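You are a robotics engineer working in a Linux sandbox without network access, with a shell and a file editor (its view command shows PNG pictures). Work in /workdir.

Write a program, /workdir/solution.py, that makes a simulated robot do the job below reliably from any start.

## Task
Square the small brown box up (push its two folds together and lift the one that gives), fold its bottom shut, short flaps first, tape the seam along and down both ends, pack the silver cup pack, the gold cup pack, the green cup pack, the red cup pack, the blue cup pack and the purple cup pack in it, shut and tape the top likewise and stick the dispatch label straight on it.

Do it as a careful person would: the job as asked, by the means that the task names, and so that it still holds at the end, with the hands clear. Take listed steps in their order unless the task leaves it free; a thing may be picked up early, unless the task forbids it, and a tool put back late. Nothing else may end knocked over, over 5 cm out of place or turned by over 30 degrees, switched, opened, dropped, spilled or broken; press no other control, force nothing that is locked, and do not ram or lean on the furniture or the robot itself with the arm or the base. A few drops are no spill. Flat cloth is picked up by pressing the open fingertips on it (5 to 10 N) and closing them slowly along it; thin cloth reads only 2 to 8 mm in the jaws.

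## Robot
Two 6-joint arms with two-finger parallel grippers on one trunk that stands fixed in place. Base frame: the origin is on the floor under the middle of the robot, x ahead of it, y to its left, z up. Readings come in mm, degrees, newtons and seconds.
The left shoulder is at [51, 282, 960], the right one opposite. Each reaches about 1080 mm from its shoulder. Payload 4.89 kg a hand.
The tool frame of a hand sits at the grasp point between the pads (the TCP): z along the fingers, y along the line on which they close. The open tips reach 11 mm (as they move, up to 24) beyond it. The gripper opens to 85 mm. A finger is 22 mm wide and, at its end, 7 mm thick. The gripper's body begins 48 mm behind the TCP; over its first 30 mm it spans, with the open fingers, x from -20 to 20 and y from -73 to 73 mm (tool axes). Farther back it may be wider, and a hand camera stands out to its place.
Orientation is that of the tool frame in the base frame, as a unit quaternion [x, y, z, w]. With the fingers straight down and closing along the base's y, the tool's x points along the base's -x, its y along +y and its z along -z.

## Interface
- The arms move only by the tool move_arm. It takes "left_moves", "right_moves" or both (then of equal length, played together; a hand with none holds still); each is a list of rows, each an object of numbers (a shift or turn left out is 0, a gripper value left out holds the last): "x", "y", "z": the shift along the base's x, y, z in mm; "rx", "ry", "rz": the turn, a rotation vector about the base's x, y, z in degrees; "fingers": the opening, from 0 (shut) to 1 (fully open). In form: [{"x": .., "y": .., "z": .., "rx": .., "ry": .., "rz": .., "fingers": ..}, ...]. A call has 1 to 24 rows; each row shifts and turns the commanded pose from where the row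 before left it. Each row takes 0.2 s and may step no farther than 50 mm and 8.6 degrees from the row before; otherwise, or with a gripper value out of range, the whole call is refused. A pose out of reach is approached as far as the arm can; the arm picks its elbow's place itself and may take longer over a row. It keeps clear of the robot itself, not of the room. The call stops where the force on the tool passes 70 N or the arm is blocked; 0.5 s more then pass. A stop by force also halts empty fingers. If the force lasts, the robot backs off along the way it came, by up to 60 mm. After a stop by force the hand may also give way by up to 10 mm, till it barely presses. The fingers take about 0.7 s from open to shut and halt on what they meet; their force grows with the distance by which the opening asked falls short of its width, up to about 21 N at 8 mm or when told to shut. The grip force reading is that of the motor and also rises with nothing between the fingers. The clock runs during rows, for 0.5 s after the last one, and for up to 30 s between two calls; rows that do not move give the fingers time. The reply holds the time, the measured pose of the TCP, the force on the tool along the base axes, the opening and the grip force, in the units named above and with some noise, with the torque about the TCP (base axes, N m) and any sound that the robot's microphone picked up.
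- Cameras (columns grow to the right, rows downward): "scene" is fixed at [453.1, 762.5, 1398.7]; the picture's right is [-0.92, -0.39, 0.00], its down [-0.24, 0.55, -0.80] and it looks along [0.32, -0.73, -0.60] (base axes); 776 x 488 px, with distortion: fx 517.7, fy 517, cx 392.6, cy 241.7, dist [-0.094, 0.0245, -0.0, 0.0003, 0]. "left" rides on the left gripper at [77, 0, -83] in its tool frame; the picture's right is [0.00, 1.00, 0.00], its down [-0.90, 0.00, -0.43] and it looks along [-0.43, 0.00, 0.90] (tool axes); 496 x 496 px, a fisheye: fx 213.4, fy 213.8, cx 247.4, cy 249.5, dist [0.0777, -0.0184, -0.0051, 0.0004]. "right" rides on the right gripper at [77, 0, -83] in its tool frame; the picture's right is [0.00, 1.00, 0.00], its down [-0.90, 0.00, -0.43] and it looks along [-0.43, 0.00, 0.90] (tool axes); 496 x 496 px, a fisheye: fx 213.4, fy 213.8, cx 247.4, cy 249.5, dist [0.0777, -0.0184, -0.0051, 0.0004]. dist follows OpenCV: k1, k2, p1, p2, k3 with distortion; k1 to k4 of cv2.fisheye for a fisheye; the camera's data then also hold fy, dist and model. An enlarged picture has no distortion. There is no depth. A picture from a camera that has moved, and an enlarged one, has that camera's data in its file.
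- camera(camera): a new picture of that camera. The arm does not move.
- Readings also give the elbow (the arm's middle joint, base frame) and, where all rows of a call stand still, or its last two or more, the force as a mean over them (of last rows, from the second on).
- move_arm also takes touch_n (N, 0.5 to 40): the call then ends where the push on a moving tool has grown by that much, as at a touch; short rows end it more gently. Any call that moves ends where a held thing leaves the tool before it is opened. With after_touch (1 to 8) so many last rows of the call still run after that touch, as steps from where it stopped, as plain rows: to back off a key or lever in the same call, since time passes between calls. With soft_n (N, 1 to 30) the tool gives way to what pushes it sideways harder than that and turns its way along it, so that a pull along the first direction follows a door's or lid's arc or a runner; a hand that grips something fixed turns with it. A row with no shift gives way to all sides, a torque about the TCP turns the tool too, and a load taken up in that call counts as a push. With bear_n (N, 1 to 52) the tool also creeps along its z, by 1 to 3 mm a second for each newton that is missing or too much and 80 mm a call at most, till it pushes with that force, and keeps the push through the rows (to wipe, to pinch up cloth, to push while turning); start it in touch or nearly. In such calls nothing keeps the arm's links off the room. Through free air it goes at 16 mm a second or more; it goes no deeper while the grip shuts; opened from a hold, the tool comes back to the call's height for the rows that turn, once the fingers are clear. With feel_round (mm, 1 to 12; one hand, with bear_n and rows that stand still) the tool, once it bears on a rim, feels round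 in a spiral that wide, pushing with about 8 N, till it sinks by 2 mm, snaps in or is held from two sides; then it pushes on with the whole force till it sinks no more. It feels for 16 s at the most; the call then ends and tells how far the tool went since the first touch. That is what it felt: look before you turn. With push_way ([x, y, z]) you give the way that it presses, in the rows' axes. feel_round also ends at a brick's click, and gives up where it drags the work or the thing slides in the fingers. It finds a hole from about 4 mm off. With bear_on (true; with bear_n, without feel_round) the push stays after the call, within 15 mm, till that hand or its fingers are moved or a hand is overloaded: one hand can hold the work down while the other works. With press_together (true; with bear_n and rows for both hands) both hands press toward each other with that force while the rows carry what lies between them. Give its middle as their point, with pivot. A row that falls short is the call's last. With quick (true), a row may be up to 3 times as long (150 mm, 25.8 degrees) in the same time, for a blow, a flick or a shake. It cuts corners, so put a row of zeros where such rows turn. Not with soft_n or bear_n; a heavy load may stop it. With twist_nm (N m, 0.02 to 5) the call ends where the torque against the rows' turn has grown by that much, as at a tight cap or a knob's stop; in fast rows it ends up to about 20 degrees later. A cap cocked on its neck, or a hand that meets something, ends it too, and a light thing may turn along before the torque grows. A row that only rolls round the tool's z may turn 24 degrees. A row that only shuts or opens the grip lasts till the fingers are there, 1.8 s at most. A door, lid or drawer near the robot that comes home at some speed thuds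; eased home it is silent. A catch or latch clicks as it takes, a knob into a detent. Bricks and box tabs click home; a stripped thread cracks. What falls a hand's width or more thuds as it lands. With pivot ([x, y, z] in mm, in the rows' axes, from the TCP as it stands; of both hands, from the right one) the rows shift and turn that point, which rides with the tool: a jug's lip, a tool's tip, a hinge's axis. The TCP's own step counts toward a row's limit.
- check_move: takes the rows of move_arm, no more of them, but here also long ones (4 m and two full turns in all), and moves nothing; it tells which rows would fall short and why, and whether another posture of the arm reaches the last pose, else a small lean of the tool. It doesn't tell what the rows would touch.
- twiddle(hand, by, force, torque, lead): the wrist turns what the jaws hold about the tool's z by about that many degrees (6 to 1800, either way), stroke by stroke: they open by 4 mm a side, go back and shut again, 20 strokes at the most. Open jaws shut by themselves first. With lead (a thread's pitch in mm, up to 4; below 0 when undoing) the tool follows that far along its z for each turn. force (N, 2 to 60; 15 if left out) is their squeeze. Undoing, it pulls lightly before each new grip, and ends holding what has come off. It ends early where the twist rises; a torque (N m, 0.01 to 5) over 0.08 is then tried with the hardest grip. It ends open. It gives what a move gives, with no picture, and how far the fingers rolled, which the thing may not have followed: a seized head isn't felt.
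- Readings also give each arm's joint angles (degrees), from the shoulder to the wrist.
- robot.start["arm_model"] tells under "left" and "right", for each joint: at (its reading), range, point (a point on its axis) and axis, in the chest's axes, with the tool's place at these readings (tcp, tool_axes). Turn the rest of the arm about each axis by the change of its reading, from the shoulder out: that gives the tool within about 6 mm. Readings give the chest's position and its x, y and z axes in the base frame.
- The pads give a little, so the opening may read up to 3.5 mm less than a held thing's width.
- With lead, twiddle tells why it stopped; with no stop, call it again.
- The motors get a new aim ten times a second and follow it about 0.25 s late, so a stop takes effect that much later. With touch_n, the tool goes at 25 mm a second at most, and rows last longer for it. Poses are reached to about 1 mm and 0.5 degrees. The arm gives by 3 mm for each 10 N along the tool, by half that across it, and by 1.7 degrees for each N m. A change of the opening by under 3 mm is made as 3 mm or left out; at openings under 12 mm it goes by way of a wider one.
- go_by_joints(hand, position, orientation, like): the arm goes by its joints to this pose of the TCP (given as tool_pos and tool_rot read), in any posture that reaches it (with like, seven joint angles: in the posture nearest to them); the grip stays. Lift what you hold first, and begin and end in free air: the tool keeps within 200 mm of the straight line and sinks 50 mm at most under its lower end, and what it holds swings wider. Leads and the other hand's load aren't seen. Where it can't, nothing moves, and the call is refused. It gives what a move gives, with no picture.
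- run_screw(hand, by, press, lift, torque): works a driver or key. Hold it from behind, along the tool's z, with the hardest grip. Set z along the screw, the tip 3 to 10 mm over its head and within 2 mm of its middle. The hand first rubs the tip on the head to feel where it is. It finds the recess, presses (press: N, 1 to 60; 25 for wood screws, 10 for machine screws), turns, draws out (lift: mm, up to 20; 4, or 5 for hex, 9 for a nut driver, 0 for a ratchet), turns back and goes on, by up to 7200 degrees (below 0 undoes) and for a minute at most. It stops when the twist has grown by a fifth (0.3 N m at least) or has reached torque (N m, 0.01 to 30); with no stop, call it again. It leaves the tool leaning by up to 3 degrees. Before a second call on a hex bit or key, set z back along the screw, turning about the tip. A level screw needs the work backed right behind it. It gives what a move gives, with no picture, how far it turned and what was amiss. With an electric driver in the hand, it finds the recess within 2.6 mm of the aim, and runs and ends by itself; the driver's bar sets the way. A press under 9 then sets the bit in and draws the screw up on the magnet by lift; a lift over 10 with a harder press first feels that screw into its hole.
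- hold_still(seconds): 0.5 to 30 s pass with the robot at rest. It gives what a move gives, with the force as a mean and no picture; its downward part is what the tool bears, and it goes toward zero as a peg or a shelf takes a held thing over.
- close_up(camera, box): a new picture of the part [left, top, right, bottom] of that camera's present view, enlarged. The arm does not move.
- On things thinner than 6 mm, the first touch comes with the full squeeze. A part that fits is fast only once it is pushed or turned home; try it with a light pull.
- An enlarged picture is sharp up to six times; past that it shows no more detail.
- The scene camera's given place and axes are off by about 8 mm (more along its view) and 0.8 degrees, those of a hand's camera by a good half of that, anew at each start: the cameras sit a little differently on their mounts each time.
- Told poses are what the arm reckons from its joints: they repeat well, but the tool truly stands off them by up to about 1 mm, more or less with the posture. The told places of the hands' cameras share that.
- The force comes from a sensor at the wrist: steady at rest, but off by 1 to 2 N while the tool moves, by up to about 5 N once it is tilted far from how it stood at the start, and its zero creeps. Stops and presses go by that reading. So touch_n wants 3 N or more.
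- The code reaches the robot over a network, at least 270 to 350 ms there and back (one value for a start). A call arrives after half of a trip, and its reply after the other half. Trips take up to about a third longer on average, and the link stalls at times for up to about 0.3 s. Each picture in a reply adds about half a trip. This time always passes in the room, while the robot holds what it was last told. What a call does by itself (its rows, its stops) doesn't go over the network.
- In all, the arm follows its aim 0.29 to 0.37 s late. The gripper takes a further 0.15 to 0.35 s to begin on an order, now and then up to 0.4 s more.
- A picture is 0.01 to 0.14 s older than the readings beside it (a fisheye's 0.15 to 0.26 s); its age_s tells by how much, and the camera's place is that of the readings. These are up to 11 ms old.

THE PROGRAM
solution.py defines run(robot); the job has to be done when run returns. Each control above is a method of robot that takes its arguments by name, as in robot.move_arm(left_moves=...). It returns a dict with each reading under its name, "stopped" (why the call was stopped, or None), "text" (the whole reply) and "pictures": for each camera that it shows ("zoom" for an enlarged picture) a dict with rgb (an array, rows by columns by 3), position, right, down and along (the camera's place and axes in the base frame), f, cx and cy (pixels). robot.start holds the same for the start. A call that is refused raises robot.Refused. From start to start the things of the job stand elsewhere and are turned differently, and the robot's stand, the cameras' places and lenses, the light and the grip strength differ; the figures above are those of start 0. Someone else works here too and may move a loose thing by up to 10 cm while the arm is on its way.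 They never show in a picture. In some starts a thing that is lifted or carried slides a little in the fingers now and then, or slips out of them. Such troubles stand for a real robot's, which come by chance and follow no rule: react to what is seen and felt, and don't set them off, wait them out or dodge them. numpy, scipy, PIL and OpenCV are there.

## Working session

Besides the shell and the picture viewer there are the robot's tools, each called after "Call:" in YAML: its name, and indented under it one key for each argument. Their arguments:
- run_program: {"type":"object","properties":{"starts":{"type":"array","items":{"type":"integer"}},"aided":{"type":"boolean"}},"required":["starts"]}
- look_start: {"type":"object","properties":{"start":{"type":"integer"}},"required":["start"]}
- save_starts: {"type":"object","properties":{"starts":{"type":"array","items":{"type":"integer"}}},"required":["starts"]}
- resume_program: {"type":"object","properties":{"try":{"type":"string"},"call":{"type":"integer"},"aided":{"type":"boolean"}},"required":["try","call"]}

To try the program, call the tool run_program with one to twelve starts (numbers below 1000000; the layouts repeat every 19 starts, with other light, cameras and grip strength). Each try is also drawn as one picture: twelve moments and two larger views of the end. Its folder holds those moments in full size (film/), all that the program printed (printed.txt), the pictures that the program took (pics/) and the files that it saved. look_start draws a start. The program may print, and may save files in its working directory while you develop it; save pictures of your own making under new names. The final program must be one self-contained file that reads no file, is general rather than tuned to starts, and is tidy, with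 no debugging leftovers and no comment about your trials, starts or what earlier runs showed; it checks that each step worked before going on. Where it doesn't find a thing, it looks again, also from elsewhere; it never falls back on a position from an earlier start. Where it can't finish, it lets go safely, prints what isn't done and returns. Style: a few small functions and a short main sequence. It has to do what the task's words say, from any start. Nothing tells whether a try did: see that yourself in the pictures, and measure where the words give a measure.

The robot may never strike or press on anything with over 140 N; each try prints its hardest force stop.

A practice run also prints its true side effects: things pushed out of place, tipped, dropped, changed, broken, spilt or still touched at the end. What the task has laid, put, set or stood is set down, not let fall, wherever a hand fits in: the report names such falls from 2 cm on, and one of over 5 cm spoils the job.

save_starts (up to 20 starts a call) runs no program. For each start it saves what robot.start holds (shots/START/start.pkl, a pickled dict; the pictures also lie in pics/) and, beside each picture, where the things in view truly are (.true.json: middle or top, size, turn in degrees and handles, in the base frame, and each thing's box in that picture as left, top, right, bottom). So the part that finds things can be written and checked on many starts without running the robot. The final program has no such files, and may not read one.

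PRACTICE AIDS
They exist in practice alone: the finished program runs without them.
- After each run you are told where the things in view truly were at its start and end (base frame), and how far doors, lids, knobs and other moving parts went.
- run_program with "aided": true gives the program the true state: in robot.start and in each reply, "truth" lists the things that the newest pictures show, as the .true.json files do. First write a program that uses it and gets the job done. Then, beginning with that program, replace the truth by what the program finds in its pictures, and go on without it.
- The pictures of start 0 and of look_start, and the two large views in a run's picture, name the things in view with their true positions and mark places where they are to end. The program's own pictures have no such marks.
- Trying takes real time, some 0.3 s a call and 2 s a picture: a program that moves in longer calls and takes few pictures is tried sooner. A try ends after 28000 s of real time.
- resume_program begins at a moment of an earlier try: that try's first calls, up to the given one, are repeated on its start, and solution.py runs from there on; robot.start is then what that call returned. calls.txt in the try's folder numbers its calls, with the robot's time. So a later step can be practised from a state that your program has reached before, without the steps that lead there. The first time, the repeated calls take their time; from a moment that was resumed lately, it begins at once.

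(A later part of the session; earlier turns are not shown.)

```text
truly, at the start (base frame, mm): small brown box middle [765.0, 290.0, 742.0], turned -90.0 degrees; silver cup pack middle [679.0, -92.0, 774.0], turned -90.0 degrees; small brown box inside top [720.0, 290.0, 833.0], turned -90.0 degrees; gold cup pack middle [745.0, -95.0, 774.0], turned -90.0 degrees; green cup pack middle [854.0, -76.0, 774.0], turned -6.0 degrees; red cup pack middle [607.0, -210.0, 774.0], turned 135.0 degrees; blue cup pack middle [738.0, -208.0, 774.0], turned 12.0 degrees; purple cup pack middle [872.0, -250.0, 774.0], turned -6.0 degrees; dispatch label middle [940.0, -130.0, 815.0], turned -90.0 degrees; small brown box back bottom flap middle [669.0, 110.0, 752.0], turned to 0.0 degrees (shut 90.0, open 0.0); small brown box front bottom flap middle [669.0, 290.0, 742.0], turned to 0.0 degrees (shut 90.0, open 0.0); small brown box left bottom flap middle [673.0, 330.0, 749.0], turned to 0.0 degrees (shut 90.0, open 0.0); small brown box back wall middle [765.0, 110.0, 752.0], turned to 178.0 degrees (shut 90.0, open 0.0); small brown box left wall middle [765.0, 330.0, 749.0], turned to 2.0 degrees (shut 90.0, open 0.0); small brown box back top flap middle [861.0, 110.0, 752.0], turned to 0.0 degrees (shut 90.0, open 0.0); small brown box front top flap middle [861.0, 290.0, 742.0], turned to 0.0 degrees (shut 90.0, open 0.0)
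truly, at the end (base frame, mm): small brown box middle [656.0, 220.0, 792.0], turned 38.0 degrees; dispatch label middle [682.0, 173.0, 845.0], turned -53.0 degrees; small brown box left top flap middle [642.0, 91.0, 839.0], turned to 89.9 degrees (shut 90.0, open 0.0); small brown box left wall middle [605.0, 65.0, 792.0], turned to 91.8 degrees (shut 90.0, open 0.0); small brown box front top flap middle [683.0, 183.0, 843.0], turned to 90.2 degrees (shut 90.0, open 0.0); small brown box back top flap middle [735.0, 107.0, 843.0], turned to 90.2 degrees (shut 90.0, open 0.0); small brown box right top flap middle [777.0, 199.0, 837.0], turned to 93.2 degrees (shut 90.0, open 0.0); small brown box back wall middle [763.0, 71.0, 792.0], turned to 88.2 degrees (shut 90.0, open 0.0); small brown box right wall middle [814.0, 226.0, 792.0], turned to 91.8 degrees (shut 90.0, open 0.0); red tape gun middle [785.0, 541.0, 769.0], turned -7.0 degrees; small brown box front bottom flap middle [683.0, 183.0, 742.0], turned to 90.0 degrees (shut 90.0, open 0.0)
truly, parts that move: small brown box back bottom flap turns from 90 (shut) to 0 (open) degrees: 0 at the start, 0 to 90.4 on the way, 90 at the end; small brown box front bottom flap turns from 90 (shut) to 0 (open) degrees: 0 at the start, 0 to 90.5 on the way, 90 at the end; small brown box left bottom flap turns from 90 (shut) to 0 (open) degrees: 0 at the start, -1 to 156.6 on the way, 90 at the end; small brown box back wall turns from 90 (shut) to 0 (open) degrees: 178 at the start, 45 to 178 on the way, 88.2 at the end; small brown box left wall turns from 90 (shut) to 0 (open) degrees: 2 at the start, 2 to 135 on the way, 91.8 at the end; small brown box back top flap turns from 90 (shut) to 0 (open) degrees: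 0 at the start, 0 to 90.3 on the way, 90.2 at the end; small brown box front top flap turns from 90 (shut) to 0 (open) degrees: 0 at the start, -0.2 to 90.3 on the way, 90.2 at the end; small brown box left top flap turns from 90 (shut) to 0 (open) degrees: 0 at the start, 0 to 104.2 on the way, 89.9 at the end

start 102: the program ran to its end; ended at 1097 s after 492 calls; force stops 0; side effects: none; picture: runs/060_start102/film.png
truly, at the start (base frame, mm): silver cup pack middle [660.0, -95.0, 774.0], turned -99.0 degrees; small brown box inside top [720.0, 290.0, 833.0], turned -90.0 degrees; gold cup pack middle [747.0, -85.0, 774.0], turned 149.0 degrees; green cup pack middle [865.0, -61.0, 774.0], turned -81.0 degrees; red cup pack middle [624.0, -207.0, 774.0], turned 36.0 degrees; blue cup pack middle [744.0, -206.0, 774.0], turned -19.0 degrees; purple cup pack middle [825.0, -215.0, 774.0], turned -81.0 degrees; dispatch label middle [940.0, -130.0, 815.0], turned -90.0 degrees; small brown box left bottom flap middle [673.0, 330.0, 749.0], turned to 0.0 degrees (shut 90.0, open 0.0); small brown box left wall middle [765.0, 330.0, 749.0], turned to 2.0 degrees (shut 90.0, open 0.0); small brown box front bottom flap middle [669.0, 290.0, 742.0], turned to 0.0 degrees (shut 90.0, open 0.0); red tape gun middle [789.0, 542.0, 769.0], turned -10.0 degrees; small brown box left top flap middle [857.0, 330.0, 749.0], turned to 0.0 degrees (shut 90.0, open 0.0); small brown box front top flap middle [861.0, 290.0, 742.0], turned to 0.0 degrees (shut 90.0, open 0.0); small brown box back bottom flap middle [669.0, 110.0, 752.0], turned to 0.0 degrees (shut 90.0, open 0.0); small brown box back wall middle [765.0, 110.0, 752.0], turned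 to 178.0 degrees (shut 90.0, open 0.0)
truly, at the end (base frame, mm): small brown box middle [653.0, 221.0, 792.0], turned 37.0 degrees; dispatch label middle [681.0, 176.0, 845.0], turned -53.0 degrees; small brown box left top flap middle [639.0, 95.0, 839.0], turned to 90.0 degrees (shut 90.0, open 0.0); small brown box front top flap middle [681.0, 185.0, 843.0], turned to 90.2 degrees (shut 90.0, open 0.0); small brown box left wall middle [602.0, 68.0, 792.0], turned to 90.9 degrees (shut 90.0, open 0.0); small brown box back top flap middle [734.0, 110.0, 843.0], turned to 90.2 degrees (shut 90.0, open 0.0); small brown box right top flap middle [776.0, 200.0, 836.0], turned to 93.5 degrees (shut 90.0, open 0.0); small brown box back wall middle [762.0, 73.0, 792.0], turned to 89.1 degrees (shut 90.0, open 0.0); red tape gun middle [785.0, 539.0, 769.0], turned -7.0 degrees
truly, parts that move: small brown box left bottom flap turns from 90 (shut) to 0 (open) degrees: 0 at the start, -1.1 to 156.7 on the way, 89.8 at the end; small brown box left wall turns from 90 (shut) to 0 (open) degrees: 2 at the start, 2 to 135 on the way, 90.9 at the end; small brown box front bottom flap turns from 90 (shut) to 0 (open) degrees: 0 at the start, 0 to 90.4 on the way, 90 at the end; small brown box left top flap turns from 90 (shut) to 0 (open) degrees: 0 at the start, 0 to 104.2 on the way, 90 at the end; small brown box front top flap turns from 90 (shut) to 0 (open) degrees: 0 at the start, 0 to 90.4 on the way, 90.2 at the end; small brown box back bottom flap turns from 90 (shut) to 0 (open) degrees: 0 at the start, 0 to 90.4 on the way, 90 at the end; small brown box back wall turns from 90 (shut) to 0 (open) degrees: 178 at the start, 45 to 178 on the way, 89.1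 at the end; small brown box right bottom flap turns from 90 (shut) to 0 (open) degrees: -0 at the start, -0.5 to 155.4 on the way, 89.8 at the end

start 103: the program ran to its end; ended at 1429 s after 649 calls; force stops 0; side effects: none; picture: runs/060_start103/film.png
truly, at the start (base frame, mm): small brown box middle [800.0, 281.0, 742.0], turned -105.0 degrees; silver cup pack middle [717.0, -67.0, 774.0], turned 119.0 degrees; small brown box inside top [757.0, 293.0, 833.0], turned -105.0 degrees; gold cup pack middle [763.0, -253.0, 774.0], turned -83.0 degrees; green cup pack middle [822.0, -76.0, 774.0], turned -58.0 degrees; red cup pack middle [641.0, -173.0, 774.0], turned 134.0 degrees; blue cup pack middle [780.0, -174.0, 774.0], turned -89.0 degrees; purple cup pack middle [883.0, -223.0, 774.0], turned -179.0 degrees; dispatch label middle [992.0, -115.0, 815.0], turned -65.0 degrees; small brown box back bottom flap middle [660.0, 134.0, 752.0], turned to 0.0 degrees (shut 90.0, open 0.0); small brown box right bottom flap middle [653.0, 94.0, 745.0], turned to -0.0 degrees (shut 90.0, open 0.0); small brown box front bottom flap middle [708.0, 307.0, 742.0], turned to 0.0 degrees (shut 90.0, open 0.0); small brown box left bottom flap middle [722.0, 345.0, 749.0], turned to 0.0 degrees (shut 90.0, open 0.0); small brown box back wall middle [752.0, 108.0, 752.0], turned to 178.0 degrees (shut 90.0, open 0.0); small brown box left wall middle [811.0, 320.0, 749.0], turned to 2.0 degrees (shut 90.0, open 0.0)
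truly, at the end (base frame, mm): small brown box middle [650.0, 221.0, 792.0], turned 36.0 degrees; dispatch label middle [676.0, 176.0, 845.0], turned -54.0 degrees; small brown box left top flap middle [635.0, 97.0, 839.0], turned to 90.0 degrees (shut 90.0, open 0.0); small brown box front top flap middle [677.0, 184.0, 843.0], turned to 90.2 degrees (shut 90.0, open 0.0); small brown box left wall middle [599.0, 70.0, 792.0], turned to 89.5 degrees (shut 90.0, open 0.0); small brown box back top flap middle [733.0, 111.0, 843.0], turned to 90.2 degrees (shut 90.0, open 0.0); small brown box right top flap middle [775.0, 198.0, 837.0], turned to 92.7 degrees (shut 90.0, open 0.0); small brown box back wall middle [760.0, 74.0, 792.0], turned to 90.5 degrees (shut 90.0, open 0.0); red tape gun middle [755.0, 523.0, 769.0], turned -6.0 degrees; small brown box right wall middle [812.0, 225.0, 792.0], turned to 89.5 degrees (shut 90.0, open 0.0); small brown box front bottom flap middle [677.0, 184.0, 742.0], turned to 90.0 degrees (shut 90.0, open 0.0)
truly, parts that move: small brown box back bottom flap turns from 90 (shut) to 0 (open) degrees: 0 at the start, 0 to 90.4 on the way, 90 at the end; small brown box right bottom flap turns from 90 (shut) to 0 (open) degrees: -0 at the start, -0.4 to 155.3 on the way, 89.7 at the end; small brown box front bottom flap turns from 90 (shut) to 0 (open) degrees: 0 at the start, 0 to 90.4 on the way, 90 at the end; small brown box left bottom flap turns from 90 (shut) to 0 (open) degrees: 0 at the start, -0.9 to 155.6 on the way, 90 at the end; small brown box back wall turns from 90 (shut) to 0 (open) degrees: 178 at the start, 45 to 178 on the way, 90.5 at the end; small brown box left wall turns from 90 (shut) to 0 (open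) degrees: 2 at the start, 2 to 135 on the way, 89.5 at the end; small brown box back top flap turns from 90 (shut) to 0 (open) degrees: 0 at the start, 0 to 90.3 on the way, 90.2 at the end; small brown box right wall turns from 90 (shut) to 0 (open) degrees: 2 at the start, 2 to 135 on the way, 89.5 at the end

start 104: the program ran to its end; ended at 1171 s after 542 calls; force stops 0; side effects: none; picture: runs/060_start104/film.png
truly, at the start (base frame, mm): small brown box middle [771.0, 325.0, 742.0], turned -97.0 degrees; silver cup pack middle [704.0, -60.0, 774.0], turned -145.0 degrees; small brown box inside top [727.0, 330.0, 833.0], turned -97.0 degrees; gold cup pack middle [789.0, -72.0, 774.0], turned -81.0 degrees; green cup pack middle [907.0, -69.0, 774.0], turned -82.0 degrees; red cup pack middle [712.0, -161.0, 774.0], turned -114.0 degrees; blue cup pack middle [815.0, -154.0, 774.0], turned 159.0 degrees; purple cup pack middle [895.0, -155.0, 774.0], turned 9.0 degrees; dispatch label middle [1019.0, -60.0, 815.0], turned -81.0 degrees; small brown box back bottom flap middle [654.0, 158.0, 752.0], turned to 0.0 degrees (shut 90.0, open 0.0); small brown box right bottom flap middle [653.0, 118.0, 745.0], turned to -0.0 degrees (shut 90.0, open 0.0); small brown box front bottom flap middle [675.0, 336.0, 742.0], turned to 0.0 degrees (shut 90.0, open 0.0); small brown box left bottom flap middle [684.0, 376.0, 749.0], turned to 0.0 degrees (shut 90.0, open 0.0); small brown box back wall middle [750.0, 147.0, 752.0], turned to 178.0 degrees (shut 90.0, open 0.0); small brown box left wall middle [776.0, 365.0, 749.0], turned to 2.0 degrees (shut 90.0, open 0.0)
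truly, at the end (base frame, mm): small brown box middle [654.0, 223.0, 792.0], turned 36.0 degrees; dispatch label middle [679.0, 178.0, 845.0], turned -54.0 degrees; small brown box left top flap middle [638.0, 98.0, 839.0], turned to 89.9 degrees (shut 90.0, open 0.0); small brown box front top flap middle [681.0, 186.0, 843.0], turned to 90.2 degrees (shut 90.0, open 0.0); small brown box left wall middle [601.0, 71.0, 792.0], turned to 89.8 degrees (shut 90.0, open 0.0); small brown box back top flap middle [736.0, 111.0, 843.0], turned to 90.2 degrees (shut 90.0, open 0.0); small brown box right top flap middle [778.0, 199.0, 836.0], turned to 93.7 degrees (shut 90.0, open 0.0); small brown box back wall middle [762.0, 74.0, 792.0], turned to 90.2 degrees (shut 90.0, open 0.0); small brown box right wall middle [815.0, 226.0, 792.0], turned to 89.8 degrees (shut 90.0, open 0.0); small brown box front bottom flap middle [681.0, 186.0, 742.0], turned to 90.0 degrees (shut 90.0, open 0.0)
truly, parts that move: small brown box back bottom flap turns from 90 (shut) to 0 (open) degrees: 0 at the start, 0 to 90.4 on the way, 90 at the end; small brown box right bottom flap turns from 90 (shut) to 0 (open) degrees: -0 at the start, -0.7 to 153.9 on the way, 89.7 at the end; small brown box front bottom flap turns from 90 (shut) to 0 (open) degrees: 0 at the start, 0 to 90.4 on the way, 90 at the end; small brown box left bottom flap turns from 90 (shut) to 0 (open) degrees: 0 at the start, -2.8 to 155.9 on the way, 90 at the end; small brown box back wall turns from 90 (shut) to 0 (open) degrees: 178 at the start, 45 to 178 on the way, 90.2 at the end; small brown box left wall turns from 90 (shut) to 0 (open) degrees: 2 at the start, 2 to 135 on the way, 89.8 at the end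; small brown box left top flap turns from 90 (shut) to 0 (open) degrees: 0 at the start, 0 to 104.2 on the way, 89.9 at the end; small brown box back top flap turns from 90 (shut) to 0 (open) degrees: 0 at the start, -0.3 to 90.3 on the way, 90.2 at the end

start 105: the program ran to its end; ended at 1074 s after 515 calls; force stops 0; side effects: none; picture: runs/060_start105/film.png
truly, at the start (base frame, mm): small brown box middle [811.0, 244.0, 742.0], turned -106.0 degrees; silver cup pack middle [671.0, -139.0, 774.0], turned -7.0 degrees; small brown box inside top [768.0, 256.0, 833.0], turned -106.0 degrees; gold cup pack middle [897.0, -177.0, 774.0], turned -128.0 degrees; green cup pack middle [674.0, -264.0, 774.0], turned -154.0 degrees; red cup pack middle [906.0, -275.0, 774.0], turned -102.0 degrees; blue cup pack middle [803.0, -262.0, 774.0], turned -86.0 degrees; purple cup pack middle [769.0, -183.0, 774.0], turned 3.0 degrees; dispatch label middle [1019.0, -190.0, 815.0], turned -77.0 degrees; small brown box back bottom flap middle [668.0, 98.0, 752.0], turned to 0.0 degrees (shut 90.0, open 0.0); small brown box front bottom flap middle [718.0, 270.0, 742.0], turned to 0.0 degrees (shut 90.0, open 0.0); small brown box right bottom flap middle [661.0, 58.0, 745.0], turned to -0.0 degrees (shut 90.0, open 0.0); small brown box left bottom flap middle [733.0, 308.0, 749.0], turned to 0.0 degrees (shut 90.0, open 0.0); small brown box back wall middle [761.0, 71.0, 752.0], turned to 178.0 degrees (shut 90.0, open 0.0); small brown box right wall middle [749.0, 32.0, 745.0], turned to 2.0 degrees (shut 90.0, open 0.0); small brown box left wall middle [822.0, 282.0, 749.0], turned to 2.0 degrees (shut 90.0, open 0.0)
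truly, at the end (base frame, mm): small brown box middle [654.0, 223.0, 792.0], turned 36.0 degrees; dispatch label middle [680.0, 177.0, 845.0], turned -54.0 degrees; small brown box left top flap middle [639.0, 98.0, 839.0], turned to 89.9 degrees (shut 90.0, open 0.0); small brown box front top flap middle [681.0, 186.0, 843.0], turned to 90.2 degrees (shut 90.0, open 0.0); small brown box left wall middle [603.0, 71.0, 792.0], turned to 89.8 degrees (shut 90.0, open 0.0); small brown box back top flap middle [736.0, 112.0, 843.0], turned to 90.2 degrees (shut 90.0, open 0.0); small brown box right top flap middle [778.0, 200.0, 837.0], turned to 92.8 degrees (shut 90.0, open 0.0); small brown box back wall middle [763.0, 75.0, 792.0], turned to 90.2 degrees (shut 90.0, open 0.0); small brown box right wall middle [815.0, 227.0, 792.0], turned to 89.8 degrees (shut 90.0, open 0.0); red tape gun middle [818.0, 513.0, 769.0], turned -2.0 degrees
truly, parts that move: small brown box back bottom flap turns from 90 (shut) to 0 (open) degrees: 0 at the start, 0 to 90.4 on the way, 90 at the end; small brown box front bottom flap turns from 90 (shut) to 0 (open) degrees: 0 at the start, 0 to 90.4 on the way, 90 at the end; small brown box right bottom flap turns from 90 (shut) to 0 (open) degrees: -0 at the start, -0.3 to 154.5 on the way, 89.7 at the end; small brown box left bottom flap turns from 90 (shut) to 0 (open) degrees: 0 at the start, -2.8 to 154.5 on the way, 90 at the end; small brown box back wall turns from 90 (shut) to 0 (open) degrees: 178 at the start, 45 to 178 on the way, 90.2 at the end; small brown box right wall turns from 90 (shut) to 0 (open) degrees: 2 at the start, 2 to 135 on the way, 89.8 at the end; small brown box left wall turns from 90 (shut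) to 0 (open) degrees: 2 at the start, 2 to 135 on the way, 89.8 at the end; small brown box right top flap turns from 90 (shut) to 0 (open) degrees: -0 at the start, -0 to 154.8 on the way, 92.8 at the end

start 106: the program ran to its end; ended at 123 s after 65 calls; force stops 0; side effects: none; picture: runs/060_start106/film.png
truly, at the start (base frame, mm): small brown box middle [728.0, 224.0, 742.0], turned -85.0 degrees; silver cup pack middle [700.0, -181.0, 774.0], turned -50.0 degrees; small brown box inside top [684.0, 220.0, 833.0], turned -85.0 degrees; gold cup pack middle [794.0, -181.0, 774.0], turned -104.0 degrees; green cup pack middle [787.0, -273.0, 774.0], turned -151.0 degrees; red cup pack middle [695.0, -271.0, 774.0], turned 6.0 degrees; blue cup pack middle [876.0, -214.0, 774.0], turned -175.0 degrees; purple cup pack middle [886.0, -288.0, 774.0], turned -176.0 degrees; dispatch label middle [1004.0, -177.0, 815.0], turned -69.0 degrees; small brown box left bottom flap middle [632.0, 256.0, 749.0], turned to 0.0 degrees (shut 90.0, open 0.0); small brown box front bottom flap middle [632.0, 216.0, 742.0], turned to 0.0 degrees (shut 90.0, open 0.0); small brown box left wall middle [724.0, 264.0, 749.0], turned to 2.0 degrees (shut 90.0, open 0.0); small brown box back bottom flap middle [648.0, 37.0, 752.0], turned to 0.0 degrees (shut 90.0, open 0.0); small brown box right bottom flap middle [656.0, -3.0, 745.0], turned to -0.0 degrees (shut 90.0, open 0.0); small brown box back wall middle [744.0, 45.0, 752.0], turned to 178.0 degrees (shut 90.0, open 0.0); small brown box left top flap middle [816.0, 273.0, 749.0], turned to 0.0 degrees (shut 90.0, open 0.0)
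truly, at the end (base frame, mm): small brown box middle [728.0, 224.0, 742.0], turned -85.0 degrees; silver cup pack middle [700.0, -181.0, 774.0], turned -50.0 degrees; small brown box inside top [684.0, 220.0, 833.0], turned -85.0 degrees; gold cup pack middle [794.0, -181.0, 774.0], turned -104.0 degrees; green cup pack middle [787.0, -273.0, 774.0], turned -151.0 degrees; red cup pack middle [695.0, -271.0, 774.0], turned 6.0 degrees; blue cup pack middle [876.0, -214.0, 774.0], turned -175.0 degrees; purple cup pack middle [886.0, -288.0, 774.0], turned -176.0 degrees; dispatch label middle [1004.0, -177.0, 815.0], turned -69.0 degrees; small brown box back bottom flap middle [648.0, 37.0, 752.0], turned to 0.0 degrees (shut 90.0, open 0.0); small brown box left bottom flap middle [632.0, 256.0, 749.0], turned to 0.0 degrees (shut 90.0, open 0.0); small brown box left wall middle [724.0, 264.0, 749.0], turned to 2.0 degrees (shut 90.0, open 0.0); small brown box front bottom flap middle [632.0, 216.0, 742.0], turned to 0.0 degrees (shut 90.0, open 0.0); small brown box back wall middle [744.0, 45.0, 752.0], turned to 178.0 degrees (shut 90.0, open 0.0); small brown box left top flap middle [816.0, 273.0, 749.0], turned to 0.0 degrees (shut 90.0, open 0.0); red tape gun middle [854.0, 521.0, 769.0], turned -26.0 degrees
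truly, parts that move: small brown box left bottom flap turns from 90 (shut) to 0 (open) degrees: 0 at the start, 0 to 0 on the way, 0 at the end; small brown box front bottom flap turns from 90 (shut) to 0 (open) degrees: 0 at the start, 0 to 0 on the way, 0 at the end; small brown box left wall turns from 90 (shut) to 0 (open) degrees: 2 at the start, 2 to 2 on the way, 2 at the end; small brown box back bottom flap turns from 90 (shut) to 0 (open) degrees: 0 at the start, 0 to 0 on the way, 0 at the end; small brown box right bottom flap turns from 90 (shut) to 0 (open) degrees: -0 at the start, -0 to -0 on the way, -0 at the end; small brown box back wall turns from 90 (shut) to 0 (open) degrees: 178 at the start, 178 to 178 on the way, 178 at the end; small brown box left top flap turns from 90 (shut) to 0 (open) degrees: 0 at the start, 0 to 0 on the way, 0 at the end; small brown box back top flap turns from 90 (shut) to 0 (open) degrees: 0 at the start, 0 to 0 on the way, 0 at the end
Stopped, because the flat box is not to be seen. Not done: square the box up, stand it bottom up, fold the bottom shut, tape the bottom, turn the box over, pack the cup packs, fold the top shut, tape the top, stick the label on.

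start 107: the program ran to its end; ended at 2280 s after 1023 calls; force stops 0; side effects: cup pack was dropped, not set down; purple cup pack was let fall 21 cm into its place; picture: runs/060_start107/film.png
truly, at the start (base frame, mm): small brown box middle [762.0, 245.0, 742.0], turned -68.0 degrees; silver cup pack middle [670.0, -156.0, 774.0], turned -97.0 degrees; small brown box inside top [720.0, 229.0, 833.0], turned -68.0 degrees; gold cup pack middle [761.0, -145.0, 774.0], turned -101.0 degrees; green cup pack middle [864.0, -121.0, 774.0], turned 147.0 degrees; red cup pack middle [691.0, -241.0, 774.0], turned 31.0 degrees; blue cup pack middle [778.0, -228.0, 774.0], turned -166.0 degrees; purple cup pack middle [888.0, -278.0, 774.0], turned -91.0 degrees; dispatch label middle [1037.0, -180.0, 815.0], turned -62.0 degrees; small brown box left bottom flap middle [661.0, 249.0, 749.0], turned to 0.0 degrees (shut 90.0, open 0.0); small brown box front bottom flap middle [672.0, 210.0, 742.0], turned to 0.0 degrees (shut 90.0, open 0.0); small brown box back bottom flap middle [738.0, 43.0, 752.0], turned to 0.0 degrees (shut 90.0, open 0.0); small brown box left wall middle [747.0, 283.0, 749.0], turned to 2.0 degrees (shut 90.0, open 0.0)
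truly, at the end (base frame, mm): small brown box middle [711.0, 223.0, 792.0], turned 0.0 degrees; silver cup pack middle [691.0, 131.0, 778.0], turned -79.0 degrees; gold cup pack middle [720.0, 186.0, 778.0], turned -96.0 degrees; green cup pack middle [723.0, 77.0, 778.0], turned 145.0 degrees; red cup pack middle [624.0, 128.0, 782.0], turned 68.0 degrees; blue cup pack middle [651.0, 183.0, 782.0], turned -161.0 degrees; purple cup pack middle [995.0, -239.0, 774.0], turned -36.0 degrees; dispatch label middle [1037.0, -180.0, 815.0], turned -61.0 degrees; small brown box back top flap middle [712.0, 40.0, 889.0], turned to 1.0 degrees (shut 90.0, open 0.0); small brown box front top flap middle [711.0, 223.0, 889.0], turned to 0.3 degrees (shut 90.0, open 0.0); small brown box left top flap middle [580.0, 131.0, 885.0], turned to 0.3 degrees (shut 90.0, open 0.0); small brown box back wall middle [712.0, 39.0, 792.0], turned to 90.3 degrees (shut 90.0, open 0.0); small brown box left wall middle [580.0, 131.0, 792.0], turned to 89.7 degrees (shut 90.0, open 0.0); small brown box right top flap middle [844.0, 131.0, 885.0], turned to -0.0 degrees (shut 90.0, open 0.0); small brown box left bottom flap middle [626.0, 131.0, 746.0], turned to 90.2 degrees (shut 90.0, open 0.0); small brown box back bottom flap middle [712.0, 85.0, 742.0], turned to 90.3 degrees (shut 90.0, open 0.0)
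truly, parts that move: small brown box left bottom flap turns from 90 (shut) to 0 (open) degrees: 0 at the start, -2.5 to 156.3 on the way, 90.2 at the end; small brown box front bottom flap turns from 90 (shut) to 0 (open) degrees: 0 at the start, 0 to 90.5 on the way, 90.3 at the end; small brown box back bottom flap turns from 90 (shut) to 0 (open) degrees: 0 at the start, 0 to 90.5 on the way, 90.3 at the end; small brown box left wall turns from 90 (shut) to 0 (open) degrees: 2 at the start, 2 to 135 on the way, 89.7 at the end; small brown box left top flap turns from 90 (shut) to 0 (open) degrees: 0 at the start, 0 to 0.3 on the way, 0.3 at the end; small brown box back wall turns from 90 (shut) to 0 (open) degrees: 178 at the start, 45 to 178 on the way, 90.3 at the end; small brown box back top flap turns from 90 (shut) to 0 (open) degrees: 0 at the start, 0 to 1 on the way, 1 at the end; small brown box right bottom flap turns from 90 (shut) to 0 (open) degrees: -0 at the start, -0.3 to 155.5 on the way, 90.8 at the end
Stopped, because a cup pack is missing from the box. Not done: pack the cup packs, fold the top shut, tape the top, stick the label on.

start 108: the program ran to its end; ended at 1270 s after 601 calls; force stops 0; side effects: none; picture: runs/060_start108/film.png
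truly, at the start (base frame, mm): silver cup pack middle [647.0, -120.0, 774.0], turned -156.0 degrees; small brown box inside top [767.0, 263.0, 833.0], turned -101.0 degrees; gold cup pack middle [787.0, -117.0, 774.0], turned 142.0 degrees; green cup pack middle [882.0, -278.0, 774.0], turned -168.0 degrees; red cup pack middle [679.0, -233.0, 774.0], turned -51.0 degrees; blue cup pack middle [773.0, -232.0, 774.0], turned -74.0 degrees; purple cup pack middle [945.0, -40.0, 774.0], turned 83.0 degrees; dispatch label middle [993.0, -183.0, 815.0], turned -79.0 degrees; small brown box left bottom flap middle [727.0, 311.0, 749.0], turned to 0.0 degrees (shut 90.0, open 0.0); small brown box front bottom flap middle [716.0, 272.0, 742.0], turned to 0.0 degrees (shut 90.0, open 0.0); small brown box left wall middle [818.0, 294.0, 749.0], turned to 2.0 degrees (shut 90.0, open 0.0); small brown box back bottom flap middle [683.0, 95.0, 752.0], turned to 0.0 degrees (shut 90.0, open 0.0); red tape gun middle [850.0, 527.0, 769.0], turned -23.0 degrees; small brown box left top flap middle [909.0, 277.0, 749.0], turned to 0.0 degrees (shut 90.0, open 0.0); small brown box front top flap middle [905.0, 236.0, 742.0], turned to 0.0 degrees (shut 90.0, open 0.0); small brown box back wall middle [777.0, 78.0, 752.0], turned to 178.0 degrees (shut 90.0, open 0.0)
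truly, at the end (base frame, mm): small brown box middle [655.0, 223.0, 792.0], turned 37.0 degrees; dispatch label middle [682.0, 178.0, 845.0], turned -53.0 degrees; small brown box left top flap middle [640.0, 97.0, 839.0], turned to 89.9 degrees (shut 90.0, open 0.0); small brown box front top flap middle [682.0, 187.0, 843.0], turned to 90.2 degrees (shut 90.0, open 0.0); small brown box left wall middle [603.0, 70.0, 792.0], turned to 90.5 degrees (shut 90.0, open 0.0); small brown box back top flap middle [736.0, 112.0, 843.0], turned to 90.2 degrees (shut 90.0, open 0.0); small brown box right top flap middle [778.0, 201.0, 837.0], turned to 92.5 degrees (shut 90.0, open 0.0); small brown box back wall middle [763.0, 75.0, 792.0], turned to 89.5 degrees (shut 90.0, open 0.0); red tape gun middle [847.0, 523.0, 769.0], turned -20.0 degrees
truly, parts that move: small brown box left bottom flap turns from 90 (shut) to 0 (open) degrees: 0 at the start, -1.1 to 154.9 on the way, 90 at the end; small brown box front bottom flap turns from 90 (shut) to 0 (open) degrees: 0 at the start, 0 to 90.4 on the way, 90 at the end; small brown box left wall turns from 90 (shut) to 0 (open) degrees: 2 at the start, 2 to 135 on the way, 90.5 at the end; small brown box back bottom flap turns from 90 (shut) to 0 (open) degrees: 0 at the start, 0 to 90.4 on the way, 90 at the end; small brown box left top flap turns from 90 (shut) to 0 (open) degrees: 0 at the start, 0 to 104.2 on the way, 89.9 at the end; small brown box front top flap turns from 90 (shut) to 0 (open) degrees: 0 at the start, -0.1 to 90.4 on the way, 90.2 at the end; small brown box back wall turns from 90 (shut) to 0 (open) degrees: 178 at the start, 45 to 178 on the way, 89.5 at the end; small brown box right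 bottom flap turns from 90 (shut) to 0 (open) degrees: -0 at the start, -0.1 to 155.7 on the way, 89.7 at the end

start 109: the program ran to its end; ended at 887 s after 412 calls; force stops 0; side effects: none; picture: runs/060_start109/film.png
truly, at the start (base frame, mm): silver cup pack middle [669.0, -92.0, 774.0], turned -117.0 degrees; small brown box inside top [716.0, 331.0, 833.0], turned -94.0 degrees; gold cup pack middle [780.0, -52.0, 774.0], turned -3.0 degrees; green cup pack middle [853.0, -52.0, 774.0], turned 92.0 degrees; red cup pack middle [633.0, -219.0, 774.0], turned -159.0 degrees; blue cup pack middle [715.0, -174.0, 774.0], turned -1.0 degrees; purple cup pack middle [892.0, -247.0, 774.0], turned 12.0 degrees; dispatch label middle [961.0, -125.0, 815.0], turned -66.0 degrees; small brown box front bottom flap middle [665.0, 334.0, 742.0], turned to 0.0 degrees (shut 90.0, open 0.0); small brown box left bottom flap middle [672.0, 374.0, 749.0], turned to 0.0 degrees (shut 90.0, open 0.0); small brown box back bottom flap middle [651.0, 155.0, 752.0], turned to 0.0 degrees (shut 90.0, open 0.0); small brown box right bottom flap middle [652.0, 115.0, 745.0], turned to -0.0 degrees (shut 90.0, open 0.0); small brown box left wall middle [764.0, 367.0, 749.0], turned to 2.0 degrees (shut 90.0, open 0.0); small brown box back wall middle [747.0, 148.0, 752.0], turned to 178.0 degrees (shut 90.0, open 0.0); small brown box left top flap middle [856.0, 360.0, 749.0], turned to 0.0 degrees (shut 90.0, open 0.0); small brown box front top flap middle [857.0, 320.0, 742.0], turned to 0.0 degrees (shut 90.0, open 0.0)
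truly, at the end (base frame, mm): small brown box middle [652.0, 221.0, 792.0], turned 37.0 degrees; gold cup pack middle [688.0, 195.0, 778.0], turned 90.0 degrees; green cup pack middle [749.0, 116.0, 778.0], turned 33.0 degrees; purple cup pack middle [696.0, 73.0, 781.0], turned 46.0 degrees; dispatch label middle [961.0, -125.0, 815.0], turned -66.0 degrees; small brown box front top flap middle [674.0, 192.0, 870.0], turned to 53.4 degrees (shut 90.0, open 0.0); small brown box left top flap middle [638.0, 95.0, 841.0], turned to 87.8 degrees (shut 90.0, open 0.0); small brown box back top flap middle [740.0, 103.0, 871.0], turned to 52.6 degrees (shut 90.0, open 0.0); small brown box left wall middle [602.0, 68.0, 792.0], turned to 90.2 degrees (shut 90.0, open 0.0); small brown box right top flap middle [776.0, 199.0, 836.0], turned to 94.1 degrees (shut 90.0, open 0.0); small brown box back wall middle [762.0, 74.0, 792.0], turned to 89.8 degrees (shut 90.0, open 0.0); small brown box right wall middle [813.0, 226.0, 792.0], turned to 90.2 degrees (shut 90.0, open 0.0); small brown box back bottom flap middle [735.0, 110.0, 742.0], turned to 90.1 degrees (shut 90.0, open 0.0); small brown box right bottom flap middle [776.0, 199.0, 745.0], turned to 89.8 degrees (shut 90.0, open 0.0)
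truly, parts that move: small brown box front bottom flap turns from 90 (shut) to 0 (open) degrees: 0 at the start, 0 to 90.5 on the way, 90.1 at the end; small brown box left bottom flap turns from 90 (shut) to 0 (open) degrees: 0 at the start, -2.4 to 158.9 on the way, 90 at the end; small brown box back bottom flap turns from 90 (shut) to 0 (open) degrees: 0 at the start, 0 to 90.5 on the way, 90.1 at the end; small brown box right bottom flap turns from 90 (shut) to 0 (open) degrees: -0 at the start, -0.7 to 154.8 on the way, 89.8 at the end; small brown box left wall turns from 90 (shut) to 0 (open) degrees: 2 at the start, 2 to 135 on the way, 90.2 at the end; small brown box back wall turns from 90 (shut) to 0 (open) degrees: 178 at the start, 45 to 178 on the way, 89.8 at the end; small brown box left top flap turns from 90 (shut) to 0 (open) degrees: 0 at the start, 0 to 104.2 on the way, 87.8 at the end; small brown box front top flap turns from 90 (shut) to 0 (open) degrees: 0 at the start, -0.2 to 90.5 on the way, 53.4 at the end
Stopped, because the tape gun is not to be seen. Not done: tape the top, stick the label on.
```

```bash
cd /workdir; ls; ls runs | tail -15; wc -l dev/*.py | tail -30
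```

```text
__pycache__
dev
pics
runs
shots
solution.py
start0
057_start92
058_start95
059_start92
060_start101
060_start102
060_start103
060_start104
060_start105
060_start106
060_start107
060_start108
060_start109
060_start88
060_start95
060_start98
   264 dev/a_base.py
    66 dev/b_aid.py
   244 dev/b_eyes.py
    17 dev/build.py
   128 dev/c_find.py
   816 dev/d_steps.py
    57 dev/dry.py
    10 dev/dry_gun.py
    40 dev/dry_stray.py
    33 dev/e_main.py
    15 dev/ends.py
    11 dev/exp.py
     4 dev/insp.py
    39 dev/kin.py
    15 dev/lay.py
    23 dev/mc.py
    29 dev/mc2.py
    66 dev/mock.py
    16 dev/mont.py
    10 dev/pic.py
    22 dev/stocks.py
    10 dev/strays.py
    34 dev/tv.py
    47 dev/vis.py
  2016 total
```

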